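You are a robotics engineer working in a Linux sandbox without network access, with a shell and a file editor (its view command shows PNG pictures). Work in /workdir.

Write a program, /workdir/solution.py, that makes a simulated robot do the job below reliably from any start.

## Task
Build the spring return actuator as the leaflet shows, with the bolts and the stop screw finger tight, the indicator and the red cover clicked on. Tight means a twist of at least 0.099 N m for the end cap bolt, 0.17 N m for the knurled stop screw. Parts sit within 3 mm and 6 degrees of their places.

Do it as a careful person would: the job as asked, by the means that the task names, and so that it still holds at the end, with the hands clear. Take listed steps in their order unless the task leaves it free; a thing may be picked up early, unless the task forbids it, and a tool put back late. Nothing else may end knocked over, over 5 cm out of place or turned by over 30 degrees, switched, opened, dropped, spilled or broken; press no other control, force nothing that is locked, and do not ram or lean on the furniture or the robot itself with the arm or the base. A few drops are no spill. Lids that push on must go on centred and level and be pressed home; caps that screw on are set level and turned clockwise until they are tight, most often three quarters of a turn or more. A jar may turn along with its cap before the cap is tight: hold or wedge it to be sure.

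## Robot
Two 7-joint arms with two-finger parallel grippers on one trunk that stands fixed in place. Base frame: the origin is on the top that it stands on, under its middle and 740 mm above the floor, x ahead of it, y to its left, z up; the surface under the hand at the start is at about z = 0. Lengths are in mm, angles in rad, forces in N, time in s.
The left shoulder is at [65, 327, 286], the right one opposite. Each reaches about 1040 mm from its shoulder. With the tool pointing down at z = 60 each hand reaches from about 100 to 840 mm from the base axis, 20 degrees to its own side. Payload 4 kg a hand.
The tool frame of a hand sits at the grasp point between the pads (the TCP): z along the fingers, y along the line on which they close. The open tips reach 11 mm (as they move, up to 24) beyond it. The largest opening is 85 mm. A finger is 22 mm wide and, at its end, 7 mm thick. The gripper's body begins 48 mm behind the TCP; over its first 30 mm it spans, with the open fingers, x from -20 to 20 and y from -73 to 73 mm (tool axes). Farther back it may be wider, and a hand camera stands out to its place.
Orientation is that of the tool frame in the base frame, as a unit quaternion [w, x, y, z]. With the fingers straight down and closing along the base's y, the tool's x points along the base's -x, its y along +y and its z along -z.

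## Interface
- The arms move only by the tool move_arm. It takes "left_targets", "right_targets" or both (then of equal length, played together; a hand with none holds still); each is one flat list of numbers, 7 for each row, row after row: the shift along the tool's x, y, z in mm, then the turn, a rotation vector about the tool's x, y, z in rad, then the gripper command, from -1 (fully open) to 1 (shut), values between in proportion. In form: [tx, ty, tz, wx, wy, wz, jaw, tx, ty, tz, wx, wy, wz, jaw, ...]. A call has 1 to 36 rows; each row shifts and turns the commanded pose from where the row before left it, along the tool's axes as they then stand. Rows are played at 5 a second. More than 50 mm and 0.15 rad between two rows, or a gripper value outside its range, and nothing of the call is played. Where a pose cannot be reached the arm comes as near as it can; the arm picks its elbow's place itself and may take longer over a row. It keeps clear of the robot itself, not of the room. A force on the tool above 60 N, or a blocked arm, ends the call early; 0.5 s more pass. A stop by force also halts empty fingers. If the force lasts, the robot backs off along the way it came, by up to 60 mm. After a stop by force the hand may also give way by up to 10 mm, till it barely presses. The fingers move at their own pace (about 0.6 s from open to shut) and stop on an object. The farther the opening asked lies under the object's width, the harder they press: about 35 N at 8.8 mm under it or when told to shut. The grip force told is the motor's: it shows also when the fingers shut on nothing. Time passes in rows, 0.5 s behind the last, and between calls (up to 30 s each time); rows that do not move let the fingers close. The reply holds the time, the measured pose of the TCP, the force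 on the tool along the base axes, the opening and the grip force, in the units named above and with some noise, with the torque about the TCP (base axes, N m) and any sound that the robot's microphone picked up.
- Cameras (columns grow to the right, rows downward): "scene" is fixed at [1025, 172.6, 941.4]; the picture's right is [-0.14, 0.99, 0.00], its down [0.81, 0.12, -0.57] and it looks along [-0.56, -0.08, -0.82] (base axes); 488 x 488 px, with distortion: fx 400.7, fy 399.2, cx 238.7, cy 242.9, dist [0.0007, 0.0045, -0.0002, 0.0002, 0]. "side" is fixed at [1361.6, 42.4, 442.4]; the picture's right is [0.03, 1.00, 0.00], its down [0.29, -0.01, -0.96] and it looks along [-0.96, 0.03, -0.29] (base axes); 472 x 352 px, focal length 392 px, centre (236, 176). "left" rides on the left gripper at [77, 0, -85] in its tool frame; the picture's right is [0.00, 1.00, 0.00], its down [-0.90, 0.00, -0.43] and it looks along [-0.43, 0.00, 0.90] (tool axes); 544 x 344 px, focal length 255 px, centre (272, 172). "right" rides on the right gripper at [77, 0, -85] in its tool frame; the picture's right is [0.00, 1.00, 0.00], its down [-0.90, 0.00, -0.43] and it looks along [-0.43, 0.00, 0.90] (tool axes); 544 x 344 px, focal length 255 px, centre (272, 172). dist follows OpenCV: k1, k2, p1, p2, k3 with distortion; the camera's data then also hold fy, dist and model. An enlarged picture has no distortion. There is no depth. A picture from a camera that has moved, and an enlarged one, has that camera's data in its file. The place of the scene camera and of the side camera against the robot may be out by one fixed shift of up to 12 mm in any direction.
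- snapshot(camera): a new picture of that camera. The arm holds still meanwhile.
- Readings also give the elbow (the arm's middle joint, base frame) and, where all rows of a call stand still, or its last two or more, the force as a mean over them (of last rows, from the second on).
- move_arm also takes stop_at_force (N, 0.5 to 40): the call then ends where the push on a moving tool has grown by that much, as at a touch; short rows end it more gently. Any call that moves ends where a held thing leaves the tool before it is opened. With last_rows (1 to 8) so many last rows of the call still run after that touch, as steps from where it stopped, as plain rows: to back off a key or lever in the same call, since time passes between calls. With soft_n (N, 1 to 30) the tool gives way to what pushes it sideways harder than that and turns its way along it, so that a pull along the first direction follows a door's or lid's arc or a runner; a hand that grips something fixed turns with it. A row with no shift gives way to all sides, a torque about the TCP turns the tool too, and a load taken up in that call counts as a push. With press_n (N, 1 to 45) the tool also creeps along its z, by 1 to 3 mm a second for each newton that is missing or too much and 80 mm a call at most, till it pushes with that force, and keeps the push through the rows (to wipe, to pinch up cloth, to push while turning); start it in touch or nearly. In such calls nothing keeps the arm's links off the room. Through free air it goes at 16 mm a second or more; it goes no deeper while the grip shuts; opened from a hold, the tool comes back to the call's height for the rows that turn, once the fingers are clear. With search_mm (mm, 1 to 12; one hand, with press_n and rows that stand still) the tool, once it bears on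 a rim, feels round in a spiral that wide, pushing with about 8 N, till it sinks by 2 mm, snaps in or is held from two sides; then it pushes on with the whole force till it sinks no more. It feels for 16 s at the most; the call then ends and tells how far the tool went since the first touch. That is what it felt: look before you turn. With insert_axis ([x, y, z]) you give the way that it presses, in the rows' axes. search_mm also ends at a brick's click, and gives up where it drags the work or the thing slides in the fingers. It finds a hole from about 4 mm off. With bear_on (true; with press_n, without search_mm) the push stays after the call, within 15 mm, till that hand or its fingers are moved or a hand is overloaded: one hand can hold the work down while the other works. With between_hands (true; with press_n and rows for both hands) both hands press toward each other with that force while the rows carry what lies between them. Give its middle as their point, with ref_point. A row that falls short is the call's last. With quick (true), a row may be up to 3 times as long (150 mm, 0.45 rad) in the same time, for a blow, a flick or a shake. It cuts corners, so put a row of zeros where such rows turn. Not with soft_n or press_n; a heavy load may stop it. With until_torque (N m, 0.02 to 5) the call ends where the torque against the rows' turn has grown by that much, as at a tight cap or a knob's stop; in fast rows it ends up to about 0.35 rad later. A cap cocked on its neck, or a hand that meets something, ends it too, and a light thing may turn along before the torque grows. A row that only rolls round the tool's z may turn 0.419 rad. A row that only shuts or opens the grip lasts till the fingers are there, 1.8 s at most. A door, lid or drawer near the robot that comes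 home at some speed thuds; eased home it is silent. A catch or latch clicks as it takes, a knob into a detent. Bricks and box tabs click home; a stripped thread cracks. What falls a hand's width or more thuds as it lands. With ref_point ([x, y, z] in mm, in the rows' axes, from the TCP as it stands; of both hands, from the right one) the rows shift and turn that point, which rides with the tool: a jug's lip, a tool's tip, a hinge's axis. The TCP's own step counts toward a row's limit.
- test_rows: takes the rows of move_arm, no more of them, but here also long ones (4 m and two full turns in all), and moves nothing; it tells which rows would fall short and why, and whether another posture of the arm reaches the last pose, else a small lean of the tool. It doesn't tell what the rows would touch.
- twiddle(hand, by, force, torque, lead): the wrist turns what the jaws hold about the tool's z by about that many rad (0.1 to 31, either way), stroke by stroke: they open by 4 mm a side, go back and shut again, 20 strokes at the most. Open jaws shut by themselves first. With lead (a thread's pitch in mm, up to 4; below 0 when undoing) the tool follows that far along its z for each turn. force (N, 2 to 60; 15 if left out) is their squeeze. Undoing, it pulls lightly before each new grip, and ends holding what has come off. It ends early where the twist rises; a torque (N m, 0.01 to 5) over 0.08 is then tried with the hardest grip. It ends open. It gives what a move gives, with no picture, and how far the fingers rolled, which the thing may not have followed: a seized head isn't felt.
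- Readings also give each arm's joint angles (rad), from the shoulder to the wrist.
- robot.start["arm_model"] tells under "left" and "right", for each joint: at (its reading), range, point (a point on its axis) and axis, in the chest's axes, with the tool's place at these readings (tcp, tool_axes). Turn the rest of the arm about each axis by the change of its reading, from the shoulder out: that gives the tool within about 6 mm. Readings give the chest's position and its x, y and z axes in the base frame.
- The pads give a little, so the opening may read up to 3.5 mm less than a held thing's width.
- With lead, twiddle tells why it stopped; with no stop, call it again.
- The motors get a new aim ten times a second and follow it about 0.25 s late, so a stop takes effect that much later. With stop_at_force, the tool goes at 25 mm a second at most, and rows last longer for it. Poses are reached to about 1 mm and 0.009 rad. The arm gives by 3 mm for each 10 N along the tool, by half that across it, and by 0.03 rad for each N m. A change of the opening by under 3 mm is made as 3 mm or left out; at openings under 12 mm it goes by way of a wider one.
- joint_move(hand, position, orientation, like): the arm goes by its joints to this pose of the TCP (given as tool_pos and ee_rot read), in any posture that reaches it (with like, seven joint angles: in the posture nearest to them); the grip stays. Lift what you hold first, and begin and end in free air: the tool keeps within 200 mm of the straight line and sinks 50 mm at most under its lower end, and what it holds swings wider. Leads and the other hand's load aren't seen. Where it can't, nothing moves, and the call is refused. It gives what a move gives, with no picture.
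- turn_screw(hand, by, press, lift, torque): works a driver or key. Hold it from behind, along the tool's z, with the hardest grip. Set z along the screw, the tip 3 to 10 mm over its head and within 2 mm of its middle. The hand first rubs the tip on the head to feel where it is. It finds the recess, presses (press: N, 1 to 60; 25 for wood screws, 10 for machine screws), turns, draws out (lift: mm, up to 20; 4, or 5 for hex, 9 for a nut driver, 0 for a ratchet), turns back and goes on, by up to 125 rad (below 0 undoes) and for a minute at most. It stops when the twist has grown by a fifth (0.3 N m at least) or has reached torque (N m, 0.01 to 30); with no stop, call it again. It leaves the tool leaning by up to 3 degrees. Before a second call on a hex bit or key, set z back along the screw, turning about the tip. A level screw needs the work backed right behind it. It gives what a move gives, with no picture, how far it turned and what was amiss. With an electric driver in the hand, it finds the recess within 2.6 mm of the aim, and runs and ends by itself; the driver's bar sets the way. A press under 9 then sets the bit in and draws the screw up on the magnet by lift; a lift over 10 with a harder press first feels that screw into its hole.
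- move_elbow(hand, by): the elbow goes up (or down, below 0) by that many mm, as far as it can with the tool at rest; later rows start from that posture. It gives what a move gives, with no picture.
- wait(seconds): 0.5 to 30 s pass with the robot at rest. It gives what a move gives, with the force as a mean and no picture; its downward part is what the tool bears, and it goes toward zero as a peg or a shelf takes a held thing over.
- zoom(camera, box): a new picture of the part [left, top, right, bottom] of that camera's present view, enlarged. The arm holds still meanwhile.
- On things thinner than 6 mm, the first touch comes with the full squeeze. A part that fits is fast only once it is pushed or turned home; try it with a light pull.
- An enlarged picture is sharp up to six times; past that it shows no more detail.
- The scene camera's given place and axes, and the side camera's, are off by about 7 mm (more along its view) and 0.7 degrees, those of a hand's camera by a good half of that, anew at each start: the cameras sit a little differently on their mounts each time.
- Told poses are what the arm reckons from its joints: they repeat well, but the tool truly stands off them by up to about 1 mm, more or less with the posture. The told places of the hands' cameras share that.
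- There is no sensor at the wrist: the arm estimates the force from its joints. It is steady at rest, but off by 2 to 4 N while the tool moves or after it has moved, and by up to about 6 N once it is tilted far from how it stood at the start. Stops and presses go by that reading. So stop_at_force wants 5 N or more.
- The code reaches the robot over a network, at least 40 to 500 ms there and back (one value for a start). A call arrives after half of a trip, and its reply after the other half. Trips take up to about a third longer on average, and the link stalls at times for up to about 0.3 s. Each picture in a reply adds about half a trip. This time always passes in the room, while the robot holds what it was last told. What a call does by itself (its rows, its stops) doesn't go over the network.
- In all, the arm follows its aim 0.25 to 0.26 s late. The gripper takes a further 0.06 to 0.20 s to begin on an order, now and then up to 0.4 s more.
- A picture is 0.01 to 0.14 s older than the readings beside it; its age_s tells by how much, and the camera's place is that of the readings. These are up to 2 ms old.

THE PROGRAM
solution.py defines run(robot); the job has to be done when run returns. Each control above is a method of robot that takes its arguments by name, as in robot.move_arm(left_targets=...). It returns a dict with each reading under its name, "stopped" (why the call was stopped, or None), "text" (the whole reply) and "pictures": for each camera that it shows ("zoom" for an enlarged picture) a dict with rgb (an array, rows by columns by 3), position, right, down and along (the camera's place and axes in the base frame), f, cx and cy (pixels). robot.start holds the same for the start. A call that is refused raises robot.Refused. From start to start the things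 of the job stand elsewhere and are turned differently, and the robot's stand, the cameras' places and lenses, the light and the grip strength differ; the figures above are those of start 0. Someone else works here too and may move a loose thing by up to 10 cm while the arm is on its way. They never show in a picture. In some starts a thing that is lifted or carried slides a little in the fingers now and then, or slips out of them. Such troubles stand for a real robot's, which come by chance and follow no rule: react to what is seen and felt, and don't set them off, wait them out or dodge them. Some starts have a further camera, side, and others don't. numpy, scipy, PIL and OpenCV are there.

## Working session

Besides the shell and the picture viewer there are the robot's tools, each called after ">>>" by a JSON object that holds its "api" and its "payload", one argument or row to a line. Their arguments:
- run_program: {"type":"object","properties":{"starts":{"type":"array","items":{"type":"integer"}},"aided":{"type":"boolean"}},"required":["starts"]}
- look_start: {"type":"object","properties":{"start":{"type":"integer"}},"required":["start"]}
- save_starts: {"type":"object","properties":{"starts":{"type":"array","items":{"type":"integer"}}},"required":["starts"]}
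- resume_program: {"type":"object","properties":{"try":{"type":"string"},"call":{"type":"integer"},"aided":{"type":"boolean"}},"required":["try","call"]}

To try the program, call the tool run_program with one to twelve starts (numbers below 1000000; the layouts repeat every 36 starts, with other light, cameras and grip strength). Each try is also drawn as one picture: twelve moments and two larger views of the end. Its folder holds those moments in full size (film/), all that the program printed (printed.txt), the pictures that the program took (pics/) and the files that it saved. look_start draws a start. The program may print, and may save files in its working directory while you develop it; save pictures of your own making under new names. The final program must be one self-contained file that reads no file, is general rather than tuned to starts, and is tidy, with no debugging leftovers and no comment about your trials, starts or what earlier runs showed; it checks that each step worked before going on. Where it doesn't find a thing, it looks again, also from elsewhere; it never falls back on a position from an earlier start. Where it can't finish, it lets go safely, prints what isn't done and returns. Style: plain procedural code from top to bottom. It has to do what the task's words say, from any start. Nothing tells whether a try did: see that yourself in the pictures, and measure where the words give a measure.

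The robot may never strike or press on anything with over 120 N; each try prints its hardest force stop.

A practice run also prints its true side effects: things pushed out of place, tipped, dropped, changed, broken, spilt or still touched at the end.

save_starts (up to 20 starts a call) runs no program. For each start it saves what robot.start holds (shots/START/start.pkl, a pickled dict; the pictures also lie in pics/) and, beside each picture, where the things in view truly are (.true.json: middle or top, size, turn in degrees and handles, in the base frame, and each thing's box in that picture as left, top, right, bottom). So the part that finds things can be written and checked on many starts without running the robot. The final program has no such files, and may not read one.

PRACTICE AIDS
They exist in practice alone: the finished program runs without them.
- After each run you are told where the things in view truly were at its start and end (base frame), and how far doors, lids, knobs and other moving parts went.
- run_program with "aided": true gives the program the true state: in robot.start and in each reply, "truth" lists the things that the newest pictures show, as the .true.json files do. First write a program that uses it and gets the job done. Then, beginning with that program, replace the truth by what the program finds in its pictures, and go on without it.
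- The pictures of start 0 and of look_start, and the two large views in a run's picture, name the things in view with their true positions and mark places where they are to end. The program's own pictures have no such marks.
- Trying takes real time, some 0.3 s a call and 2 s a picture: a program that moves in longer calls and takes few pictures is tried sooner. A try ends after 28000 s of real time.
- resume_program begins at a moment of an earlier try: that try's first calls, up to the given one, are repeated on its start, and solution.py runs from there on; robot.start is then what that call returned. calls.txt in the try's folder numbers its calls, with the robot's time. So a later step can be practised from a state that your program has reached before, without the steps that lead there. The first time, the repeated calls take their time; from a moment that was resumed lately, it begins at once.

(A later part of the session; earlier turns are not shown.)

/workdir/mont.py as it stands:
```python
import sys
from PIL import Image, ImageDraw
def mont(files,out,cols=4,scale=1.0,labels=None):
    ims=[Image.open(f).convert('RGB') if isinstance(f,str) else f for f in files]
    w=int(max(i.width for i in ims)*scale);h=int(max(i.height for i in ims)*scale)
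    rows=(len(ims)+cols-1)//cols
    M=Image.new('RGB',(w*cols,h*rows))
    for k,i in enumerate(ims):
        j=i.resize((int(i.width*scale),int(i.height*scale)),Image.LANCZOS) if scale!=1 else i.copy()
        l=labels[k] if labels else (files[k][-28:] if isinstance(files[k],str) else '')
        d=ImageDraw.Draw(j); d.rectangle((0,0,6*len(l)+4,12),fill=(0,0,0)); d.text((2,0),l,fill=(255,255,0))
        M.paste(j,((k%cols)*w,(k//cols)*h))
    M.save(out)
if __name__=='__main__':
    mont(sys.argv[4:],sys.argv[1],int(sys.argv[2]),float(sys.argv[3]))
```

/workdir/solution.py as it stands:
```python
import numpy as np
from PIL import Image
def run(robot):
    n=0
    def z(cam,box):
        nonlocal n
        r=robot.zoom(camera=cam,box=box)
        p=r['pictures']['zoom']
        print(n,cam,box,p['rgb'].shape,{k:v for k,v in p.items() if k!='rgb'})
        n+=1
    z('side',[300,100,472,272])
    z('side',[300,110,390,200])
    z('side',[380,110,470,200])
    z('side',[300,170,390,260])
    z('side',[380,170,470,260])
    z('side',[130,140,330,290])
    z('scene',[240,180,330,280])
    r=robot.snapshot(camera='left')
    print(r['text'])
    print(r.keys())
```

View /workdir/v/a.png

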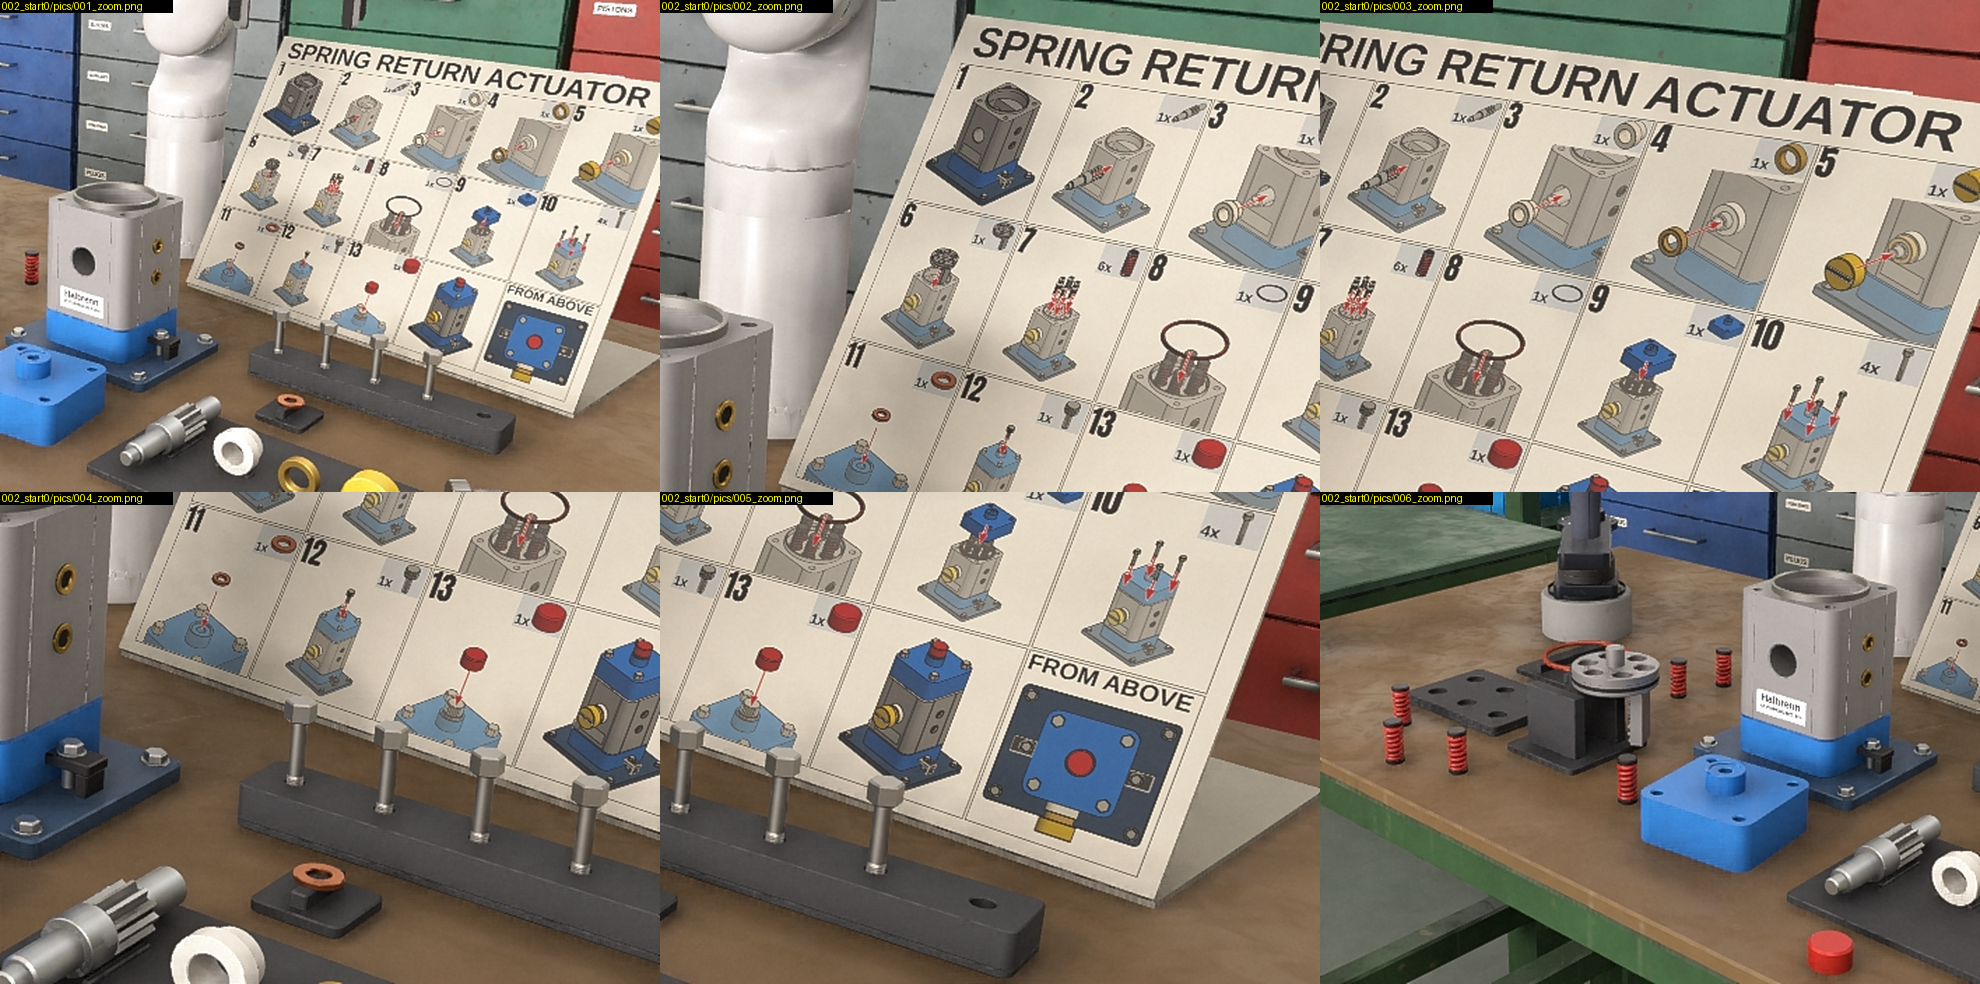

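```bash
cd /workdir
cat > tab.py <<'E'
import json,glob,pickle,numpy as np
for s in range(20):
    T={}
    for f in glob.glob(f'shots/{s}/pics/*.true.json'):
        for t in json.load(open(f))['things']:
            T[(t['name'],tuple(t['centre']))]=t
    d=pickle.load(open(f'shots/{s}/start.pkl','rb'))
    p=[t for t in T.values() if t['name']=='actuator pinion'][0]
    a=np.radians(p['yaw']);R=np.array([[np.cos(a),np.sin(a)],[-np.sin(a),np.cos(a)]])
    print('==',s,list(d['pictures']),'L',d['left_tool_pos'],'R',d['right_tool_pos'],'pinion',p['centre'],p['yaw'], 'scene',d['pictures']['scene']['position'], d['chest position'])
    o=[]
    for k in sorted(T):
        t=T[k]
        q=R@(np.array(t['centre'][:2])-p['centre'][:2])
        if t['name'] in ('actuator piston','actuator end cap') or s<2 or t['name'] not in ('actuator pinion','pinion bush','thrust collar','return spring','end cap seal','sealing washer','indicator cap','end cap bolt'):
            o.append(f"{t['name'][-8:]}({q[0]:.0f},{q[1]:.0f},{t['centre'][2]:.0f}) y{t['yaw']-p['yaw']:.0f} t{t['tilt']} {t['size'] if s<1 or 'scre' in t['name'] or 'cover' in t['name'] else ''}")
    print('   ','; '.join(o))
E
python3 tab.py
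```

```text
== 0 ['scene', 'right', 'left', 'side'] L [426.4, 337.3, 327.8] R [373.2, -41.3, 345.4] pinion [573.0, 219.0, 19.0] 45.0 scene [1025.   172.6  941.4] [-0.0, 0.0, 285.6]
     end cap(-127,-20,26) y-83 t0 [96.0, 96.0, 51.0]; r pinion(0,0,19) y0 t90 [26.0, 26.0, 122.0]; r piston(-300,38,51) y29 t0 [74.0, 74.0, 83.0]; cap bolt(-12,190,34) y0 t0 [13.0, 15.0, 60.0]; cap bolt(34,191,34) y0 t0 [13.0, 15.0, 60.0]; cap seal(-460,156,17) y0 t0 [88.0, 88.0, 4.0]; ator cap(164,0,25) y0 t90 [37.0, 37.0, 16.0]; ion bush(58,6,23) y0 t90 [33.0, 33.0, 22.0]; n spring(-334,219,19) y-16 t0 [16.0, 16.0, 38.0]; n spring(-345,167,19) y-17 t0 [16.0, 16.0, 38.0]; n spring(-479,-57,19) y-181 t0 [16.0, 16.0, 38.0]; n spring(-414,-110,19) y127 t0 [16.0, 16.0, 38.0]; n spring(-359,-87,19) y85 t0 [16.0, 16.0, 38.0]; n spring(-217,-32,19) y93 t0 [16.0, 16.0, 38.0]; g washer(40,118,16) y0 t0 [20.0, 20.0, 3.0]; t collar(110,0,21) y0 t90 [29.0, 29.0, 8.0]
== 1 ['scene', 'right', 'left', 'side'] L [380.6, 258.8, 364.3] R [376.1, -14.0, 350.8] pinion [573.0, 149.0, 19.0] 45.0 scene [1556.8 -598.6 1462.9] [-0.1, -0.2, 285.8]
     end cap(-269,305,26) y-208 t0 ; r pinion(0,0,19) y0 t90 ; r piston(-122,-3,18) y-218 t45 ; cap bolt(-12,190,34) y0 t0 ; cap bolt(33,190,34) y0 t0 ; cap seal(-460,155,17) y0 t0 ; ator cap(164,0,25) y0 t90 ; ion bush(57,6,23) y0 t90 ; n spring(-368,257,19) y-183 t0 ; n spring(-304,171,19) y-45 t0 ; n spring(-291,106,19) y123 t0 ; n spring(-394,-29,19) y-131 t0 ; n spring(-276,-110,19) y-42 t0 ; n spring(-240,-91,19) y82 t0 ; g washer(39,118,16) y0 t0 ; t collar(110,1,21) y0 t90 
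== 2 ['scene', 'right', 'left', 'side'] L [416.6, 492.1, 312.1] R [375.9, -4.6, 338.2] pinion [573.0, 219.0, 19.0] 45.0 scene [1671.4  243.4 1355. ] [-0.0, 0.0, 285.7]
     end cap(-344,267,26) y-191 t0 ; r piston(-292,45,50) y108 t8 
== 3 ['scene', 'right', 'left', 'side'] L [422.1, 343.8, 355.8] R [373.4, -44.1, 323.5] pinion [608.0, 184.0, 19.0] 45.0 scene [1444.8  186.9 1567.6] [0.1, -0.0, 285.8]
     end cap(-303,115,26) y0 t0 ; r piston(-197,337,18) y18 t45 
== 4 ['scene', 'right', 'left', 'side'] L [449.3, 428.8, 365.7] R [376.3, -22.3, 343.8] pinion [573.0, 149.0, 19.0] 45.0 scene [1049.1  264.1  984.2] [0.0, 0.2, 285.8]
     end cap(-244,279,26) y-59 t0 ; r piston(-542,-74,18) y17 t45 
== 5 ['scene', 'right', 'left', 'side'] L [431.1, 519.4, 337.7] R [374.6, 27.7, 353.2] pinion [573.0, 219.0, 19.0] 45.0 scene [1414.   233.4 1043.9] [0.0, 0.1, 285.9]
     end cap(-246,297,26) y-99 t0 ; r piston(-283,-68,18) y-10 t45 
== 6 ['scene', 'right', 'left', 'side'] L [437.5, 487.4, 342.8] R [376.0, -4.5, 380.1] pinion [573.0, 149.0, 19.0] 45.0 scene [1120.7  142.9  887.4] [-0.1, -0.2, 285.9]
     end cap(-206,-35,26) y-222 t0 ; r piston(-289,281,18) y40 t45 
== 7 ['scene', 'right', 'left', 'side'] L [408.7, 357.1, 406.0] R [457.9, -41.6, 369.1] pinion [573.0, 149.0, 19.0] 45.0 scene [1150.1  220.5  864.1] [-0.0, -0.1, 285.7]
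     end cap(-166,306,26) y-168 t0 ; r piston(-413,-93,18) y123 t45 
== 8 ['scene', 'right', 'left', 'side'] L [442.3, 444.5, 325.5] R [374.4, 35.7, 313.2] pinion [573.0, 219.0, 19.0] 45.0 scene [1522.6  123.2  931.4] [0.1, 0.2, 285.9]
     end cap(-165,-63,26) y-203 t0 ; r piston(-648,114,18) y-65 t45 
== 9 ['scene', 'right', 'left', 'side'] L [387.4, 381.1, 411.5] R [375.1, -26.1, 397.7] pinion [573.0, 219.0, 19.0] 45.0 scene [1226.8  352.3 1197. ] [-0.2, 0.1, 285.9]
     end cap(-337,166,26) y-3 t0 ; r piston(-110,-5,18) y-216 t45 
== 10 ['scene', 'right', 'left', 'side'] L [459.3, 427.0, 380.3] R [452.7, -75.0, 381.9] pinion [573.0, 148.0, 19.0] 45.0 scene [1488.2  246.2  975.2] [0.1, -0.1, 286.0]
     end cap(-183,303,26) y-25 t0 ; r piston(-449,36,28) y-17 t45 
== 11 ['scene', 'right', 'left', 'side'] L [399.5, 483.2, 408.5] R [370.5, 64.4, 288.3] pinion [573.0, 219.0, 19.0] 45.0 scene [ 498.8 -431.1  980.1] [-0.0, -0.1, 285.7]
     end cap(-197,299,26) y-22 t0 ; r piston(-332,140,18) y-67 t45 
== 12 ['scene', 'right', 'left', 'side'] L [445.0, 441.8, 381.1] R [373.5, 45.1, 288.5] pinion [573.0, 219.0, 19.0] 45.0 scene [1026.6  233.4  904.6] [-0.1, 0.1, 285.8]
     end cap(-216,16,26) y-103 t0 ; r piston(-358,-40,29) y-67 t66 
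== 13 ['scene', 'right', 'left', 'side'] L [392.3, 240.2, 370.2] R [458.4, -38.9, 369.5] pinion [573.0, 149.0, 19.0] 45.0 scene [1258.7  352.8 1251.4] [0.1, -0.1, 285.9]
     end cap(-224,305,26) y-73 t0 ; r piston(-344,74,46) y123 t9 
== 14 ['scene', 'right', 'left', 'side'] L [399.0, 369.5, 372.4] R [375.2, -36.7, 333.1] pinion [573.0, 148.0, 19.0] 45.0 scene [1256.2 -135.7  679.3] [-0.0, -0.0, 285.6]
     end cap(-332,228,26) y68 t0 ; r piston(-340,-93,18) y-89 t45 
== 15 ['scene', 'right', 'left', 'side'] L [457.3, 293.6, 349.5] R [372.1, -56.2, 315.1] pinion [573.0, 149.0, 19.0] 45.0 scene [ 463.3 -859.5 1202.5] [0.0, -0.0, 285.9]
     end cap(-234,-84,26) y-178 t0 ; r piston(-292,84,18) y-23 t45 
== 16 ['scene', 'right', 'left', 'side'] L [413.3, 499.0, 333.2] R [373.5, 42.9, 366.4] pinion [573.0, 219.0, 19.0] 45.0 scene [973.3 512.9 865.1] [0.1, 0.2, 285.8]
     end cap(-490,-77,26) y-5 t0 ; r piston(-146,-35,18) y-3 t45 
== 17 ['scene', 'right', 'left', 'side'] L [449.1, 447.3, 414.7] R [376.3, -4.7, 316.5] pinion [573.0, 149.0, 19.0] 45.0 scene [999.3 304.  943.6] [-0.2, -0.1, 285.9]
     end cap(-120,11,26) y-7 t0 ; r piston(-167,262,18) y119 t45 
== 18 ['scene', 'right', 'left', 'side'] L [400.8, 367.4, 353.1] R [376.0, -13.4, 323.6] pinion [573.0, 219.0, 19.0] 45.0 scene [1116.7  182.8  904.7] [0.2, 0.1, 285.6]
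     end cap(-139,-46,26) y-81 t0 ; r piston(-345,64,47) y71 t11 
== 19 ['scene', 'right', 'left', 'side'] L [410.9, 473.4, 415.9] R [375.2, -26.7, 307.9] pinion [608.0, 184.0, 19.0] 45.0 scene [1077.1  390.9  944.3] [-0.3, 0.3, 285.9]
     end cap(-329,177,26) y-95 t0 ; r piston(-104,8,29) y-47 t66 
```

```bash
cd /workdir
cat > lib0.py <<'E'
import numpy as np, pickle
from scipy.spatial.transform import Rotation as Rot
S={}
def rv(v): return Rot.from_rotvec(v).as_matrix()
def q2R(q): return Rot.from_quat([q[1],q[2],q[3],q[0]]).as_matrix()
def R2q(R):
    q=Rot.from_matrix(R).as_quat(); return [float(q[3]),float(q[0]),float(q[1]),float(q[2])]
def unit(v):
    v=np.asarray(v,float); return v/np.linalg.norm(v)
def init(robot):
    S['robot']=robot; S['jaw']={'left':-1.,'right':-1.}; S['r']={}; note(robot.start)
    for h in ('left','right'):
        if S['r'][h+'_width']<84: S['jaw'][h]=1.
def note(r):
    S['r'].update({k:v for k,v in r.items() if k!='pictures'}); return r
def pose(h): return np.array(S['r'][h+'_tool_pos'],float),q2R(S['r'][h+'_ee_rot'])
def rows_to(p,R,p1,R1,jaw,step=45,turn=0.14):
    w=Rot.from_matrix(R.T@R1).as_rotvec()
    n=max(1,int(np.ceil(max(np.linalg.norm(p1-p)/step,np.linalg.norm(w)/turn))))
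    return [list((R@rv(w*k/n)).T@(p1-p)/n)+list(w/n)+[jaw] for k in range(n)]
def play(h,rows,**kw):
    for k in range(0,len(rows),36):
        r=note(S['robot'].move_arm(**{h+'_targets':[float(x) for row in rows[k:k+36] for x in row]},**kw))
        if r['stopped']: print('STOP',r['stopped']); break
    return r
def go(h,*way,jaw=None,step=45,**kw):
    if jaw is not None: S['jaw'][h]=jaw
    p,R=pose(h); rows=[]
    for p1,R1 in way:
        p1=np.asarray(p1,float); R1=R if R1 is None else R1
        rows+=rows_to(p,R,p1,R1,S['jaw'][h],step); p,R=p1,R1
    r=play(h,rows,**kw)
    pm,Rm=pose(h)
    print(h,'go',np.round(p,1),'err',np.round(pm-p,1),np.round(Rot.from_matrix(Rm@R.T).as_rotvec(),3),'q',S['r'][h+'_joint angles'],'F',S['r'][h+'_ft_force'],'w',S['r'][h+'_width'],'t',S['r']['clock'],list(r.get('pictures',{})))
    return r
def down(az,tilt=0):
    "tool x (camera side) at azimuth az deg; tilt>0 points fingers away from the camera side"
    a=np.radians(az); x=np.array([np.cos(a),np.sin(a),0]); z=np.array([0,0,-1.])
    return np.column_stack([x,np.cross(z,x),z])@rv([0,-np.radians(tilt),0])
CAMP=np.array([77,0,-85.]); CAMA=unit([-0.431,0,0.9023])
def view(P,az,tilt,dist):
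    R=down(az,tilt); return np.asarray(P,float)-R@(CAMP+CAMA*dist),R
def zoom(h,z=3,c=(272,172)):
    w,hh=272/z,172/z
    return S['robot'].zoom(camera=h,box=[c[0]-w,c[1]-hh,c[0]+w,c[1]+hh])['pictures']['zoom']
E
cat lib0.py > solution.py; cat >> solution.py <<'E'
def run(robot):
    init(robot)
    U=np.array([1,1,0])/2**.5;V=np.array([-1,1,0])/2**.5
    def F(u,v,z): return np.array([573,219,0])+u*U+v*V+[0,0,z]
    r=go('left',([300,480,400],None))
    print(r['text'])
    B=F(-160,150,160)
    for az,tilt,d,zs in ((180,-25,230,(2,)),(225,-25,230,(2,)),(270,-25,230,(2,)),(315,-25,230,(2,)),(315,0,230,(2,)),(315,20,230,(2,))):
        go('right',view(B,az,tilt,d))
        for z in zs: zoom('right',z)
    go('right',view(F(-160,100,100),315,40,230)); zoom('right',2); zoom('right',5)
    go('right',view(F(-160,100,100),315,20,330))
    for P in (F(0,0,19),F(58,6,23),F(110,0,21),F(164,0,25)):
        go('right',view(P,315,-25,230)); zoom('right',3.5 if P[2]==19 else 6)
    for P in (F(164,0,25),F(110,0,21),F(58,6,23),F(0,0,19)):
        go('right',view(P,315,25,230)); zoom('right',3.5 if P[2]==19 else 6)
E
```

```text
(no output)
```

>>> {"api": "run_program", "payload": {
  "starts": [0]
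}}

```text
start 0: the program ran to its end; ended at 25 s after 33 calls; force stops 0; side effects: none; picture: runs/003_start0/film.png
truly, at the start (base frame, mm): actuator pinion middle [573.0, 219.0, 19.0], turned 45.0 degrees; pinion bush middle [610.0, 264.0, 23.0], turned 45.0 degrees; thrust collar middle [651.0, 297.0, 21.0], turned 45.0 degrees; actuator piston middle [334.0, 34.0, 51.0], turned 74.0 degrees; return spring middle [358.0, -152.0, 19.0], turned 172.0 degrees; return spring middle [182.0, 138.0, 19.0], turned 29.0 degrees; return spring middle [211.0, 93.0, 19.0], turned 28.0 degrees; return spring middle [381.0, -96.0, 19.0], turned 130.0 degrees; return spring middle [442.0, 43.0, 19.0], turned 138.0 degrees; return spring middle [274.0, -160.0, 19.0], turned -136.0 degrees; end cap seal middle [138.0, 4.0, 17.0], turned 45.0 degrees; actuator end cap middle [497.0, 115.0, 26.0], turned -38.0 degrees; sealing washer middle [518.0, 331.0, 16.0], turned 45.0 degrees; indicator cap middle [689.0, 335.0, 25.0], turned 45.0 degrees; end cap bolt middle [430.0, 345.0, 34.0], turned 45.0 degrees; end cap bolt middle [462.0, 378.0, 34.0], turned 45.0 degrees
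truly, at the end (base frame, mm): actuator pinion middle [573.0, 219.0, 19.0], turned 45.0 degrees; pinion bush middle [610.0, 264.0, 23.0], turned 45.0 degrees; thrust collar middle [651.0, 297.0, 21.0], turned 45.0 degrees; actuator piston middle [334.0, 34.0, 51.0], turned 74.0 degrees; return spring middle [358.0, -152.0, 19.0], turned 172.0 degrees; return spring middle [182.0, 138.0, 19.0], turned 29.0 degrees; return spring middle [211.0, 93.0, 19.0], turned 28.0 degrees; return spring middle [381.0, -96.0, 19.0], turned 130.0 degrees; return spring middle [442.0, 43.0, 19.0], turned 138.0 degrees; return spring middle [274.0, -160.0, 19.0], turned -136.0 degrees; end cap seal middle [138.0, 4.0, 17.0], turned 45.0 degrees; actuator end cap middle [497.0, 115.0, 26.0], turned -38.0 degrees; sealing washer middle [518.0, 331.0, 16.0], turned 45.0 degrees; indicator cap middle [689.0, 335.0, 25.0], turned 45.0 degrees; end cap bolt middle [430.0, 345.0, 34.0], turned 45.0 degrees; end cap bolt middle [462.0, 378.0, 34.0], turned 45.0 degrees
.2 t 4.3 []
right go [376.2 234.4 280.4] err [  5.4 -55.7   6.1] [ 0.027 -0.055 -0.776] q [0.819, 1.072, -0.393, 0.248, 0.021, 2.051, 2.112] F [-0.1, 1.1, -2.3] w 85.2 t 5.5 []
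right go [353.8 243.7 280.4] err [ 26.6 -64.    5.5] [ 0.058 -0.036 -1.536] q [0.82, 1.073, -0.394, 0.248, 0.023, 2.051, 2.138] F [-0.1, 0.6, -1.5] w 85.2 t 6.7 []
right go [331.4 234.4 280.4] err [ 48.2 -55.    4.3] [ 0.077 -0.011 -2.295] q [0.827, 1.08, -0.393, 0.236, 0.028, 2.061, 2.161] F [-0.2, 2.1, -2.2] w 85.2 t 7.8 []
right go [369.4 196.3 282.5] err [  8.  -17.4   1.6] [-0.396  0.172 -2.13 ] q [0.838, 1.07, -0.391, 0.253, 0.054, 2.054, 2.292] F [-0.4, 0.7, -1.0] w 85.2 t 9.2 []
right go [398.1 167.6 267.6] err [-9.3  3.4  6.4] [-0.327  0.128 -0.868] q [0.574, 1.306, -2.101, 0.806, 1.494, 2.04, 3.056] F [0.5, -1.6, -0.1] w 85.2 t 12.9 []
right go [456.8 108.9 179.6] err [-67.3  60.7  92.1] [-0.649  0.006 -0.79 ] q [0.567, 1.325, -2.142, 0.831, 1.52, 2.049, 3.061] F [1.1, -2.2, -0.2] w 85.2 t 14.1 []
right go [484.   81.8 277.6] err [-94.3  86.6  -6.8] [-0.315  0.13  -0.842] q [0.564, 1.326, -2.14, 0.834, 1.518, 2.049, 3.068] F [0.9, -1.7, -0.9] w 85.2 t 15.5 []
right go [550.6 241.4 139.4] err [-161.   -73.3  130.7] [ 0.448  0.402 -0.913] q [0.564, 1.328, -2.138, 0.838, 1.517, 2.047, 3.067] F [0.6, -0.5, 0.0] w 85.2 t 16.4 []
right go [587.3 286.7 143.4] err [-197.7 -118.6  126.6] [ 0.454  0.395 -0.911] q [0.56, 1.328, -2.136, 0.85, 1.518, 2.046, 3.061] F [1.3, -1.0, 0.1] w 85.2 t 17.5 []
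right go [628.3 319.2 141.4] err [-238.9 -151.   127.6] [ 0.451  0.394 -0.91 ] q [0.56, 1.33, -2.136, 0.852, 1.518, 2.044, 3.061] F [1.2, -1.1, 0.5] w 85.2 t 18.6 []
right go [666.5 357.4 145.4] err [-277.  -189.2  122.3] [ 0.451  0.394 -0.91 ] q [0.559, 1.332, -2.135, 0.855, 1.518, 2.042, 3.06] F [0.9, -0.6, -0.2] w 85.2 t 19.8 []
right go [739.8 284.2 126.7] err [-349.3 -115.9  140.3] [-0.389  0.084 -0.832] q [0.557, 1.332, -2.131, 0.864, 1.522, 2.039, 3.058] F [1.4, -0.2, 0.1] w 85.2 t 20.9 []
right go [701.6 246.  122.7] err [-311.6  -77.4  143.2] [-0.389  0.084 -0.832] q [0.562, 1.342, -2.161, 0.867, 1.548, 2.053, 3.054] F [1.2, 0.4, -0.9] w 85.2 t 22.1 []
right go [660.6 213.5 124.7] err [-268.4  -46.1  140.3] [-0.389  0.084 -0.832] q [0.559, 1.344, -2.157, 0.866, 1.548, 2.051, 3.06] F [1.0, 0.1, -1.0] w 85.2 t 23.2 []
right go [623.8 168.2 120.7] err [-231.8   -0.8  144.1] [-0.382  0.089 -0.83 ] q [0.553, 1.347, -2.162, 0.878, 1.545, 2.046, 3.056] F [1.0, 1.8, -2.1] w 85.2 t 24.4 []
```

```bash
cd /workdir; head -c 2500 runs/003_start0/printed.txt
```

```text
left go [300. 480. 400.] err [-1.1 -0.7  0. ] [-0.004 -0.004 -0.   ] q [1.517, -0.803, 0.881, 1.658, 0.648, 1.97, 2.616] F [0.5, -0.9, -1.2] w 85.2 t 1.6 []
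clock: 1.6
left_tool_pos: [298.9, 479.3, 400.0]
left_ee_rot: [0.003, 0.0, 1.0, -0.002]
left_ft_force: [0.5, -0.9, -1.2]
left_moment: [0.17, 0.0, 0.01]
left_width: 85.2
left_finger_force: 0.1
left_joint angles: [1.517, -0.803, 0.881, 1.658, 0.648, 1.97, 2.616]
left_elbow: [51.1, 629.0, 582.1]
right_tool_pos: [373.2, -41.3, 345.2]
right_ee_rot: [-0.001, 0.0, 1.0, 0.0]
right_ft_force: [0.1, 0.0, 0.0]
right_moment: [0.0, -0.03, 0.02]
right_width: 85.2
right_finger_force: 0.1
right_joint angles: [0.635, 0.281, -0.147, 1.407, 0.04, 1.459, 2.361]
right_elbow: [156.9, -265.8, 689.8]
left joints allow a turn about the tool's z of: [0.524, -6.283]
chest position: [-0.0, 0.0, 285.6]
chest axes: [[1.0, 0.0, 0.0], [0.0, 1.0, 0.0], [0.0, 0.0, 1.0]]
right go [385.5 211.9 280.4] err [ -3. -33.   7.] [ 0.002 -0.062  0.002] q [0.817, 1.073, -0.393, 0.244, 0.021, 2.051, 2.103] F [-0.3, 1.2, -2.9] w 85.2 t 4.3 []
right go [376.2 234.4 280.4] err [  5.4 -55.7   6.1] [ 0.027 -0.055 -0.776] q [0.819, 1.072, -0.393, 0.248, 0.021, 2.051, 2.112] F [-0.1, 1.1, -2.3] w 85.2 t 5.5 []
right go [353.8 243.7 280.4] err [ 26.6 -64.    5.5] [ 0.058 -0.036 -1.536] q [0.82, 1.073, -0.394, 0.248, 0.023, 2.051, 2.138] F [-0.1, 0.6, -1.5] w 85.2 t 6.7 []
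right go [331.4 234.4 280.4] err [ 48.2 -55.    4.3] [ 0.077 -0.011 -2.295] q [0.827, 1.08, -0.393, 0.236, 0.028, 2.061, 2.161] F [-0.2, 2.1, -2.2] w 85.2 t 7.8 []
right go [369.4 196.3 282.5] err [  8.  -17.4   1.6] [-0.396  0.172 -2.13 ] q [0.838, 1.07, -0.391, 0.253, 0.054, 2.054, 2.292] F [-0.4, 0.7, -1.0] w 85.2 t 9.2 []
right go [398.1 167.6 267.6] err [-9.3  3.4  6.4] [-0.327  0.128 -0.868] q [0.574, 1.306, -2.101, 0.806, 1.494, 2.04, 3.056] F [0.5, -1.6, -0.1] w 85.2 t 12.9 []
right go [456.8 108.9 179.6] err [-67.3  60.7  92.1] [-0.649  0.006 -0.79 ] q [0.567, 1.325, -2.142, 0.831, 1.52, 2.049, 3.061] F [1.1, -2.2, -0.2] w 85.2 t 14.1 []
right go [484.   81.8 277.6] err [-94.3  86.6  -6.8] [-0.315  0.13  -0.842] q [0.564, 1.326, -2.14, 0.834, 1.518, 2.049, 3.068] F [0.9, -1.7, -0.9] w 85.2 t 15.5 []
right go [550.6 241.4 139.4] err [-161.   -73.3  130.7] [ 0.448  0.402 -0.913] q [0.564, 1.328, -2.138, 0.838, 1.517, 2.047, 3.067] F [0.6, -0.5, 0.0] w 85.2 t 16.4 []
right go [587.3 286.7 143.4] err [-197.7 -118.6  126.6] [ 0.454  0.395 -0.911] q [0.56, 1.328, -2.136, 0.85, 1.518, 2.0
```

View /workdir/runs/003_start0/film.png

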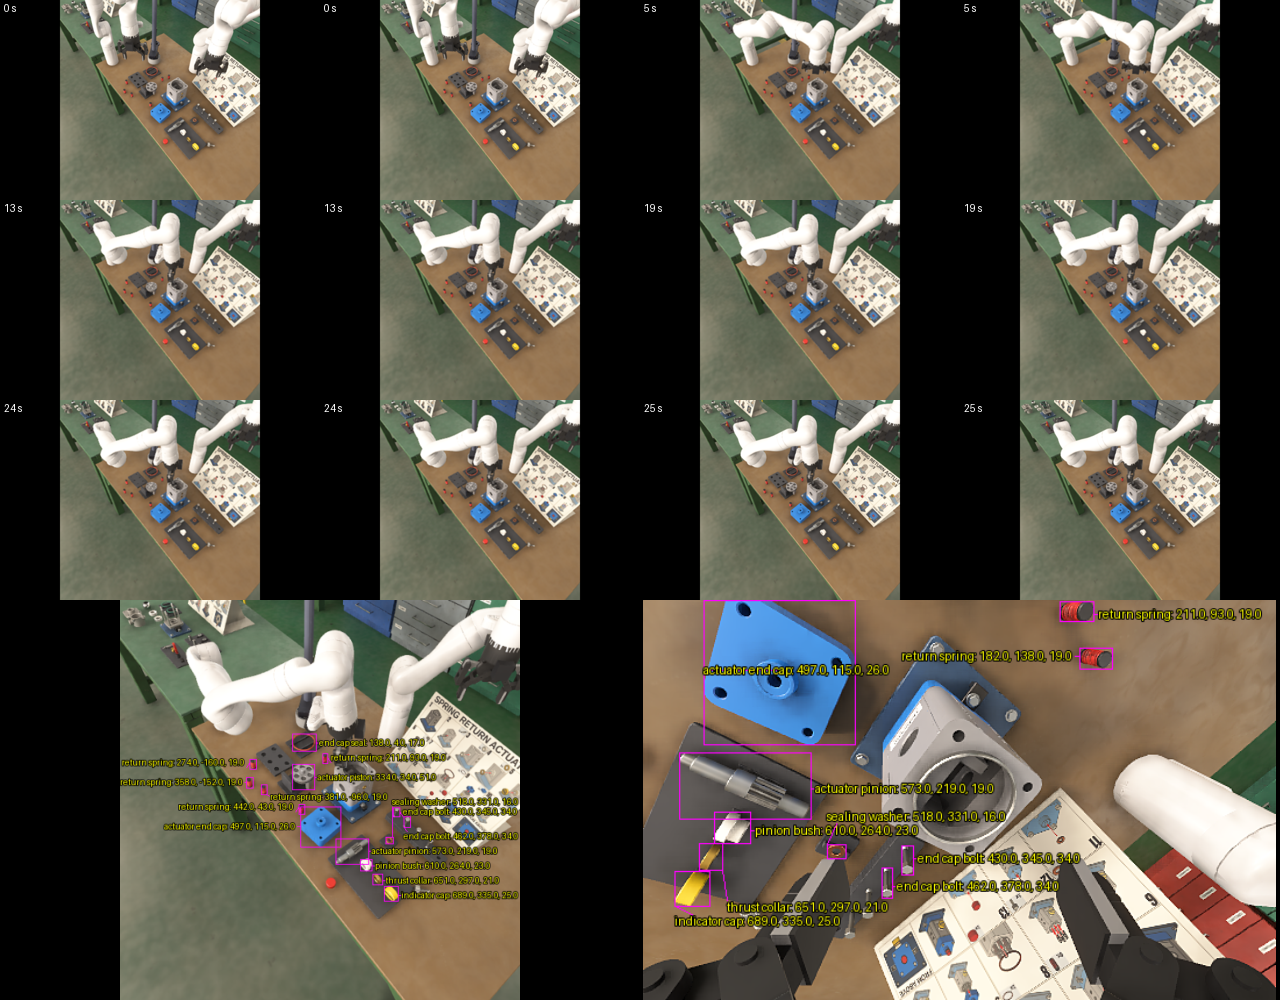

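```bash
cd /workdir
cat lib0.py > solution.py; cat >> solution.py <<'E'
def run(robot):
    init(robot)
    U=np.array([1,1,0])/2**.5;V=np.array([-1,1,0])/2**.5
    def F(u,v,z): return np.array([573,219,0])+u*U+v*V+[0,0,z]
    r=go('right',([330,-300,350],None))
    B=F(-160,150,160)
    h='left'
    for az,tilt,d,zs in ((180,-20,230,(2,)),(225,-20,230,(2,)),(270,-20,230,(2,)),(315,-20,230,(2,)),(315,0,230,(2,)),(315,20,230,(2,))):
        go(h,view(B,az,tilt,d))
        for z in zs: zoom(h,z)
    go(h,view(F(-160,100,100),315,35,230)); zoom(h,2); zoom(h,5)
    go(h,view(F(-160,100,100),315,20,330))
    for P in (F(0,0,19),F(58,6,23),F(110,0,21),F(164,0,25)):
        go(h,view(P,315,-25,230)); zoom(h,3.2 if P[2]==19 else 6)
    for P in (F(164,0,25),F(110,0,21),F(58,6,23),F(0,0,19)):
        go(h,view(P,315,15,230)); zoom(h,3.2 if P[2]==19 else 6)
    go(h,view(P,270,0,300))
    for P in (F(0,0,19),F(58,6,23),F(110,0,21),F(164,0,25)):
        go(h,view(P,225,-25,230)); zoom(h,3.2 if P[2]==19 else 6)
    for P in (F(164,0,25),F(110,0,21),F(58,6,23),F(0,0,19)):
        go(h,view(P,160,10,260)); zoom(h,3.2 if P[2]==19 else 6)
E
```

```text
(no output)
```

>>> {"api": "run_program", "payload": {
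  "starts": [0]
}}

```text
start 0: the program ran to its end; ended at 47 s after 50 calls; force stops 0; side effects: none; picture: runs/004_start0/film.png
truly, at the start (base frame, mm): actuator pinion middle [573.0, 219.0, 19.0], turned 45.0 degrees; pinion bush middle [610.0, 264.0, 23.0], turned 45.0 degrees; thrust collar middle [651.0, 297.0, 21.0], turned 45.0 degrees; actuator piston middle [334.0, 34.0, 51.0], turned 74.0 degrees; return spring middle [358.0, -152.0, 19.0], turned 172.0 degrees; return spring middle [182.0, 138.0, 19.0], turned 29.0 degrees; return spring middle [211.0, 93.0, 19.0], turned 28.0 degrees; return spring middle [381.0, -96.0, 19.0], turned 130.0 degrees; return spring middle [442.0, 43.0, 19.0], turned 138.0 degrees; return spring middle [274.0, -160.0, 19.0], turned -136.0 degrees; end cap seal middle [138.0, 4.0, 17.0], turned 45.0 degrees; actuator end cap middle [497.0, 115.0, 26.0], turned -38.0 degrees; sealing washer middle [518.0, 331.0, 16.0], turned 45.0 degrees; indicator cap middle [689.0, 335.0, 25.0], turned 45.0 degrees; end cap bolt middle [430.0, 345.0, 34.0], turned 45.0 degrees; end cap bolt middle [462.0, 378.0, 34.0], turned 45.0 degrees
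truly, at the end (base frame, mm): actuator pinion middle [573.0, 219.0, 19.0], turned 45.0 degrees; pinion bush middle [610.0, 264.0, 23.0], turned 45.0 degrees; thrust collar middle [651.0, 297.0, 21.0], turned 45.0 degrees; actuator piston middle [334.0, 34.0, 51.0], turned 74.0 degrees; return spring middle [358.0, -152.0, 19.0], turned 172.0 degrees; return spring middle [182.0, 138.0, 19.0], turned 29.0 degrees; return spring middle [211.0, 93.0, 19.0], turned 28.0 degrees; return spring middle [381.0, -96.0, 19.0], turned 130.0 degrees; return spring middle [442.0, 43.0, 19.0], turned 138.0 degrees; return spring middle [274.0, -160.0, 19.0], turned -136.0 degrees; end cap seal middle [138.0, 4.0, 17.0], turned 45.0 degrees; actuator end cap middle [497.0, 115.0, 26.0], turned -38.0 degrees; sealing washer middle [518.0, 331.0, 16.0], turned 45.0 degrees; indicator cap middle [689.0, 335.0, 25.0], turned 45.0 degrees; end cap bolt middle [430.0, 345.0, 34.0], turned 45.0 degrees; end cap bolt middle [462.0, 378.0, 34.0], turned 45.0 degrees
469, 1.833, -0.946, 0.763, 1.651] F [0.9, -0.7, -0.4] w 85.2 t 20.9 []
left go [628.3 319.2 141.4] err [ 0.4 -0.   0.7] [-0.005 -0.006  0.008] q [0.126, 0.648, 0.466, 1.682, -0.935, 0.841, 1.644] F [-0.8, 0.2, -0.5] w 85.2 t 22.4 []
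left go [666.5 357.4 145.4] err [ 0.1 -0.4 -0. ] [ 0.004  0.003 -0.002] q [0.061, 0.737, 0.499, 1.496, -0.906, 0.967, 1.616] F [0.3, -1.2, -3.2] w 85.2 t 23.8 []
left go [726.5 297.4 137.6] err [-3.5  3.3  1. ] [-0.024 -0.026  0.   ] q [0.166, 1.288, 0.738, 0.182, -0.55, 1.88, 0.777] F [-0.4, 0.3, -0.3] w 85.2 t 26.2 []
left go [688.3 259.2 133.6] err [-0.  -0.4 -0.3] [-0.003  0.002  0.003] q [0.34, 1.185, 0.752, 0.522, -0.499, 1.744, 0.806] F [-1.0, -1.0, -0.4] w 85.2 t 27.9 []
left go [647.3 226.7 135.6] err [-0.1  1.6  0.3] [ 0.002 -0.002  0.   ] q [0.496, 1.082, 0.796, 0.817, -0.492, 1.614, 0.833] F [-0.5, -1.0, -0.3] w 85.2 t 29.2 []
left go [610.5 181.5 131.6] err [ 0.7 -0.2  0.7] [ 0.004 -0.005 -0.   ] q [0.621, 1.03, 0.785, 0.962, -0.476, 1.548, 0.775] F [-1.0, -0.3, -0.6] w 85.2 t 30.6 []
left go [573.  166.7 204.7] err [-0.2 -0.3 -0.2] [-0.006  0.003 -0.001] q [0.644, 0.67, 0.62, 1.335, -0.394, 1.26, 1.566] F [2.1, -0.4, -0.5] w 85.2 t 32.7 []
left go [595.4 241.4 139.4] err [-0.1 -0.2 -0.3] [-0.001  0.002 -0.001] q [0.112, 0.935, 0.279, 1.035, -0.496, 1.562, 2.553] F [0.4, 0.4, -1.5] w 85.2 t 34.8 []
left go [632.2 286.7 143.4] err [ 0.4  0.1 -0.4] [-0.     0.005  0.001] q [0.014, 1.042, 0.272, 0.782, -0.485, 1.707, 2.548] F [-1.1, 0.9, -2.7] w 85.2 t 36.1 []
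left go [673.2 319.2 141.4] err [-0.4  0.3 -0. ] [ 0.002 -0.001  0.001] q [-0.073, 1.222, 0.258, 0.375, -0.503, 1.908, 2.482] F [0.7, 0.5, -2.1] w 85.2 t 37.5 []
left go [711.4 357.4 145.4] err [-27.5 -26.7  -2.4] [ 0.005 -0.003 -0.   ] q [-0.122, 1.347, 0.244, 0.073, -0.529, 2.058, 2.403] F [-0.4, 2.5, -1.6] w 85.2 t 38.9 []
left go [632.1 355.7 166.2] err [-0.  -0.4 -0.2] [-0.001 -0.008  0.   ] q [-0.572, 0.824, -0.925, 1.433, 0.693, 1.038, 3.054] F [-0.5, -0.5, -0.4] w 85.2 t 42.2 []
left go [593.9 317.5 162.2] err [0.1 0.2 1.3] [-0.002  0.002  0.004] q [-0.574, 0.782, -0.988, 1.578, 0.737, 0.998, 2.904] F [0.3, 0.7, -2.3] w 85.2 t 43.5 []
left go [552.9 285.  164.2] err [-0.3  0.  -0.7] [-0.001  0.004 -0.004] q [-0.56, 0.709, -1.005, 1.719, 0.726, 0.934, 2.805] F [0.3, -0.6, -0.9] w 85.2 t 44.9 []
left go [516.1 239.7 160.2] err [-0.   0.2  0.1] [ 0.002 -0.001 -0.002] q [-0.478, 0.644, -0.998, 1.831, 0.73, 0.869, 2.658] F [-0.9, -0.5, -1.2] w 85.2 t 46.5 []
```

```bash
cd /workdir; head -10 runs/004_start0/printed.txt; ls runs/004_start0/pics/*zoom.png | wc -l; F=(runs/004_start0/pics/*zoom.png); python3 mont.py v/a.png 3 1.2 ${F[@]:0:9};  python3 mont.py v/b.png 4 0.9 ${F[@]:8:16}
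```

```text
right go [ 330. -300.  350.] err [0.9 1.1 0.1] [0. 0. 0.] q [0.229, -0.094, 0.106, 1.808, 0.01, 1.428, 3.018] F [-1.0, 0.7, -0.5] w 85.2 t 2.6 []
left go [374.9 211.9 282.7] err [-0.1  0.2 -0.4] [ 0.004  0.001 -0.001] q [2.578, -0.775, 1.637, 1.606, 0.485, 1.698, 2.149] F [0.5, 1.0, -0.8] w 85.2 t 4.2 []
left go [368.7 226.9 282.7] err [ 0.6 -0.2  0.2] [-0.006 -0.001  0.008] q [2.227, -0.604, 1.651, 1.772, 0.26, 1.395, 1.714] F [0.4, -0.1, -1.3] w 85.2 t 6.5 []
left go [353.8 233.  282.7] err [-1.   0.2  0.6] [ 0.007  0.    -0.006] q [1.67, -0.305, 1.431, 2.012, -0.035, 1.094, 1.358] F [0.8, 1.4, -1.3] w 85.2 t 8.6 []
left go [338.9 226.9 282.7] err [ 0.4  0.7 -0. ] [-0.004  0.005  0.003] q [1.007, -0.29, 0.667, 2.192, 0.031, 0.866, 0.433] F [-0.2, -0.1, -1.7] w 85.2 t 10.8 []
left go [369.4 196.3 282.5] err [-0.3 -1.  -0. ] [ 0.001 -0.003 -0.003] q [1.04, 0.105, 0.703, 1.854, -0.07, 1.206, 0.475] F [0.3, 0.6, -0.6] w 85.2 t 12.3 []
left go [398.1 167.6 267.6] err [0.4 0.1 0. ] [-0.002  0.    -0.004] q [0.963, 0.497, 0.702, 1.494, -0.145, 1.567, 0.538] F [1.2, 2.3, 0.4] w 85.2 t 13.8 []
left go [451.7 114.1 187.7] err [1.2 0.3 0.4] [ 0.002 -0.001  0.001] q [0.841, 0.935, 0.613, 1.058, -0.216, 1.829, 0.489] F [0.3, 0.7, 0.3] w 85.2 t 15.4 []
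left go [484.   81.8 277.6] err [-0.7 -0.8  1. ] [-0.005 -0.003 -0.002] q [0.84, 0.768, 0.642, 0.956, -0.276, 1.838, 0.478] F [-1.0, 0.8, -1.1] w 85.2 t 17.2 []
left go [550.6 241.4 139.4] err [-1.1  1.7 -0.8] [ 0.003  0.003 -0.001] q [0.312, 0.501, 0.454, 1.972, -0.991, 0.649, 1.641] F [-2.1, -0.6, -1.6] w 85.2 t 19.6 []
24
```

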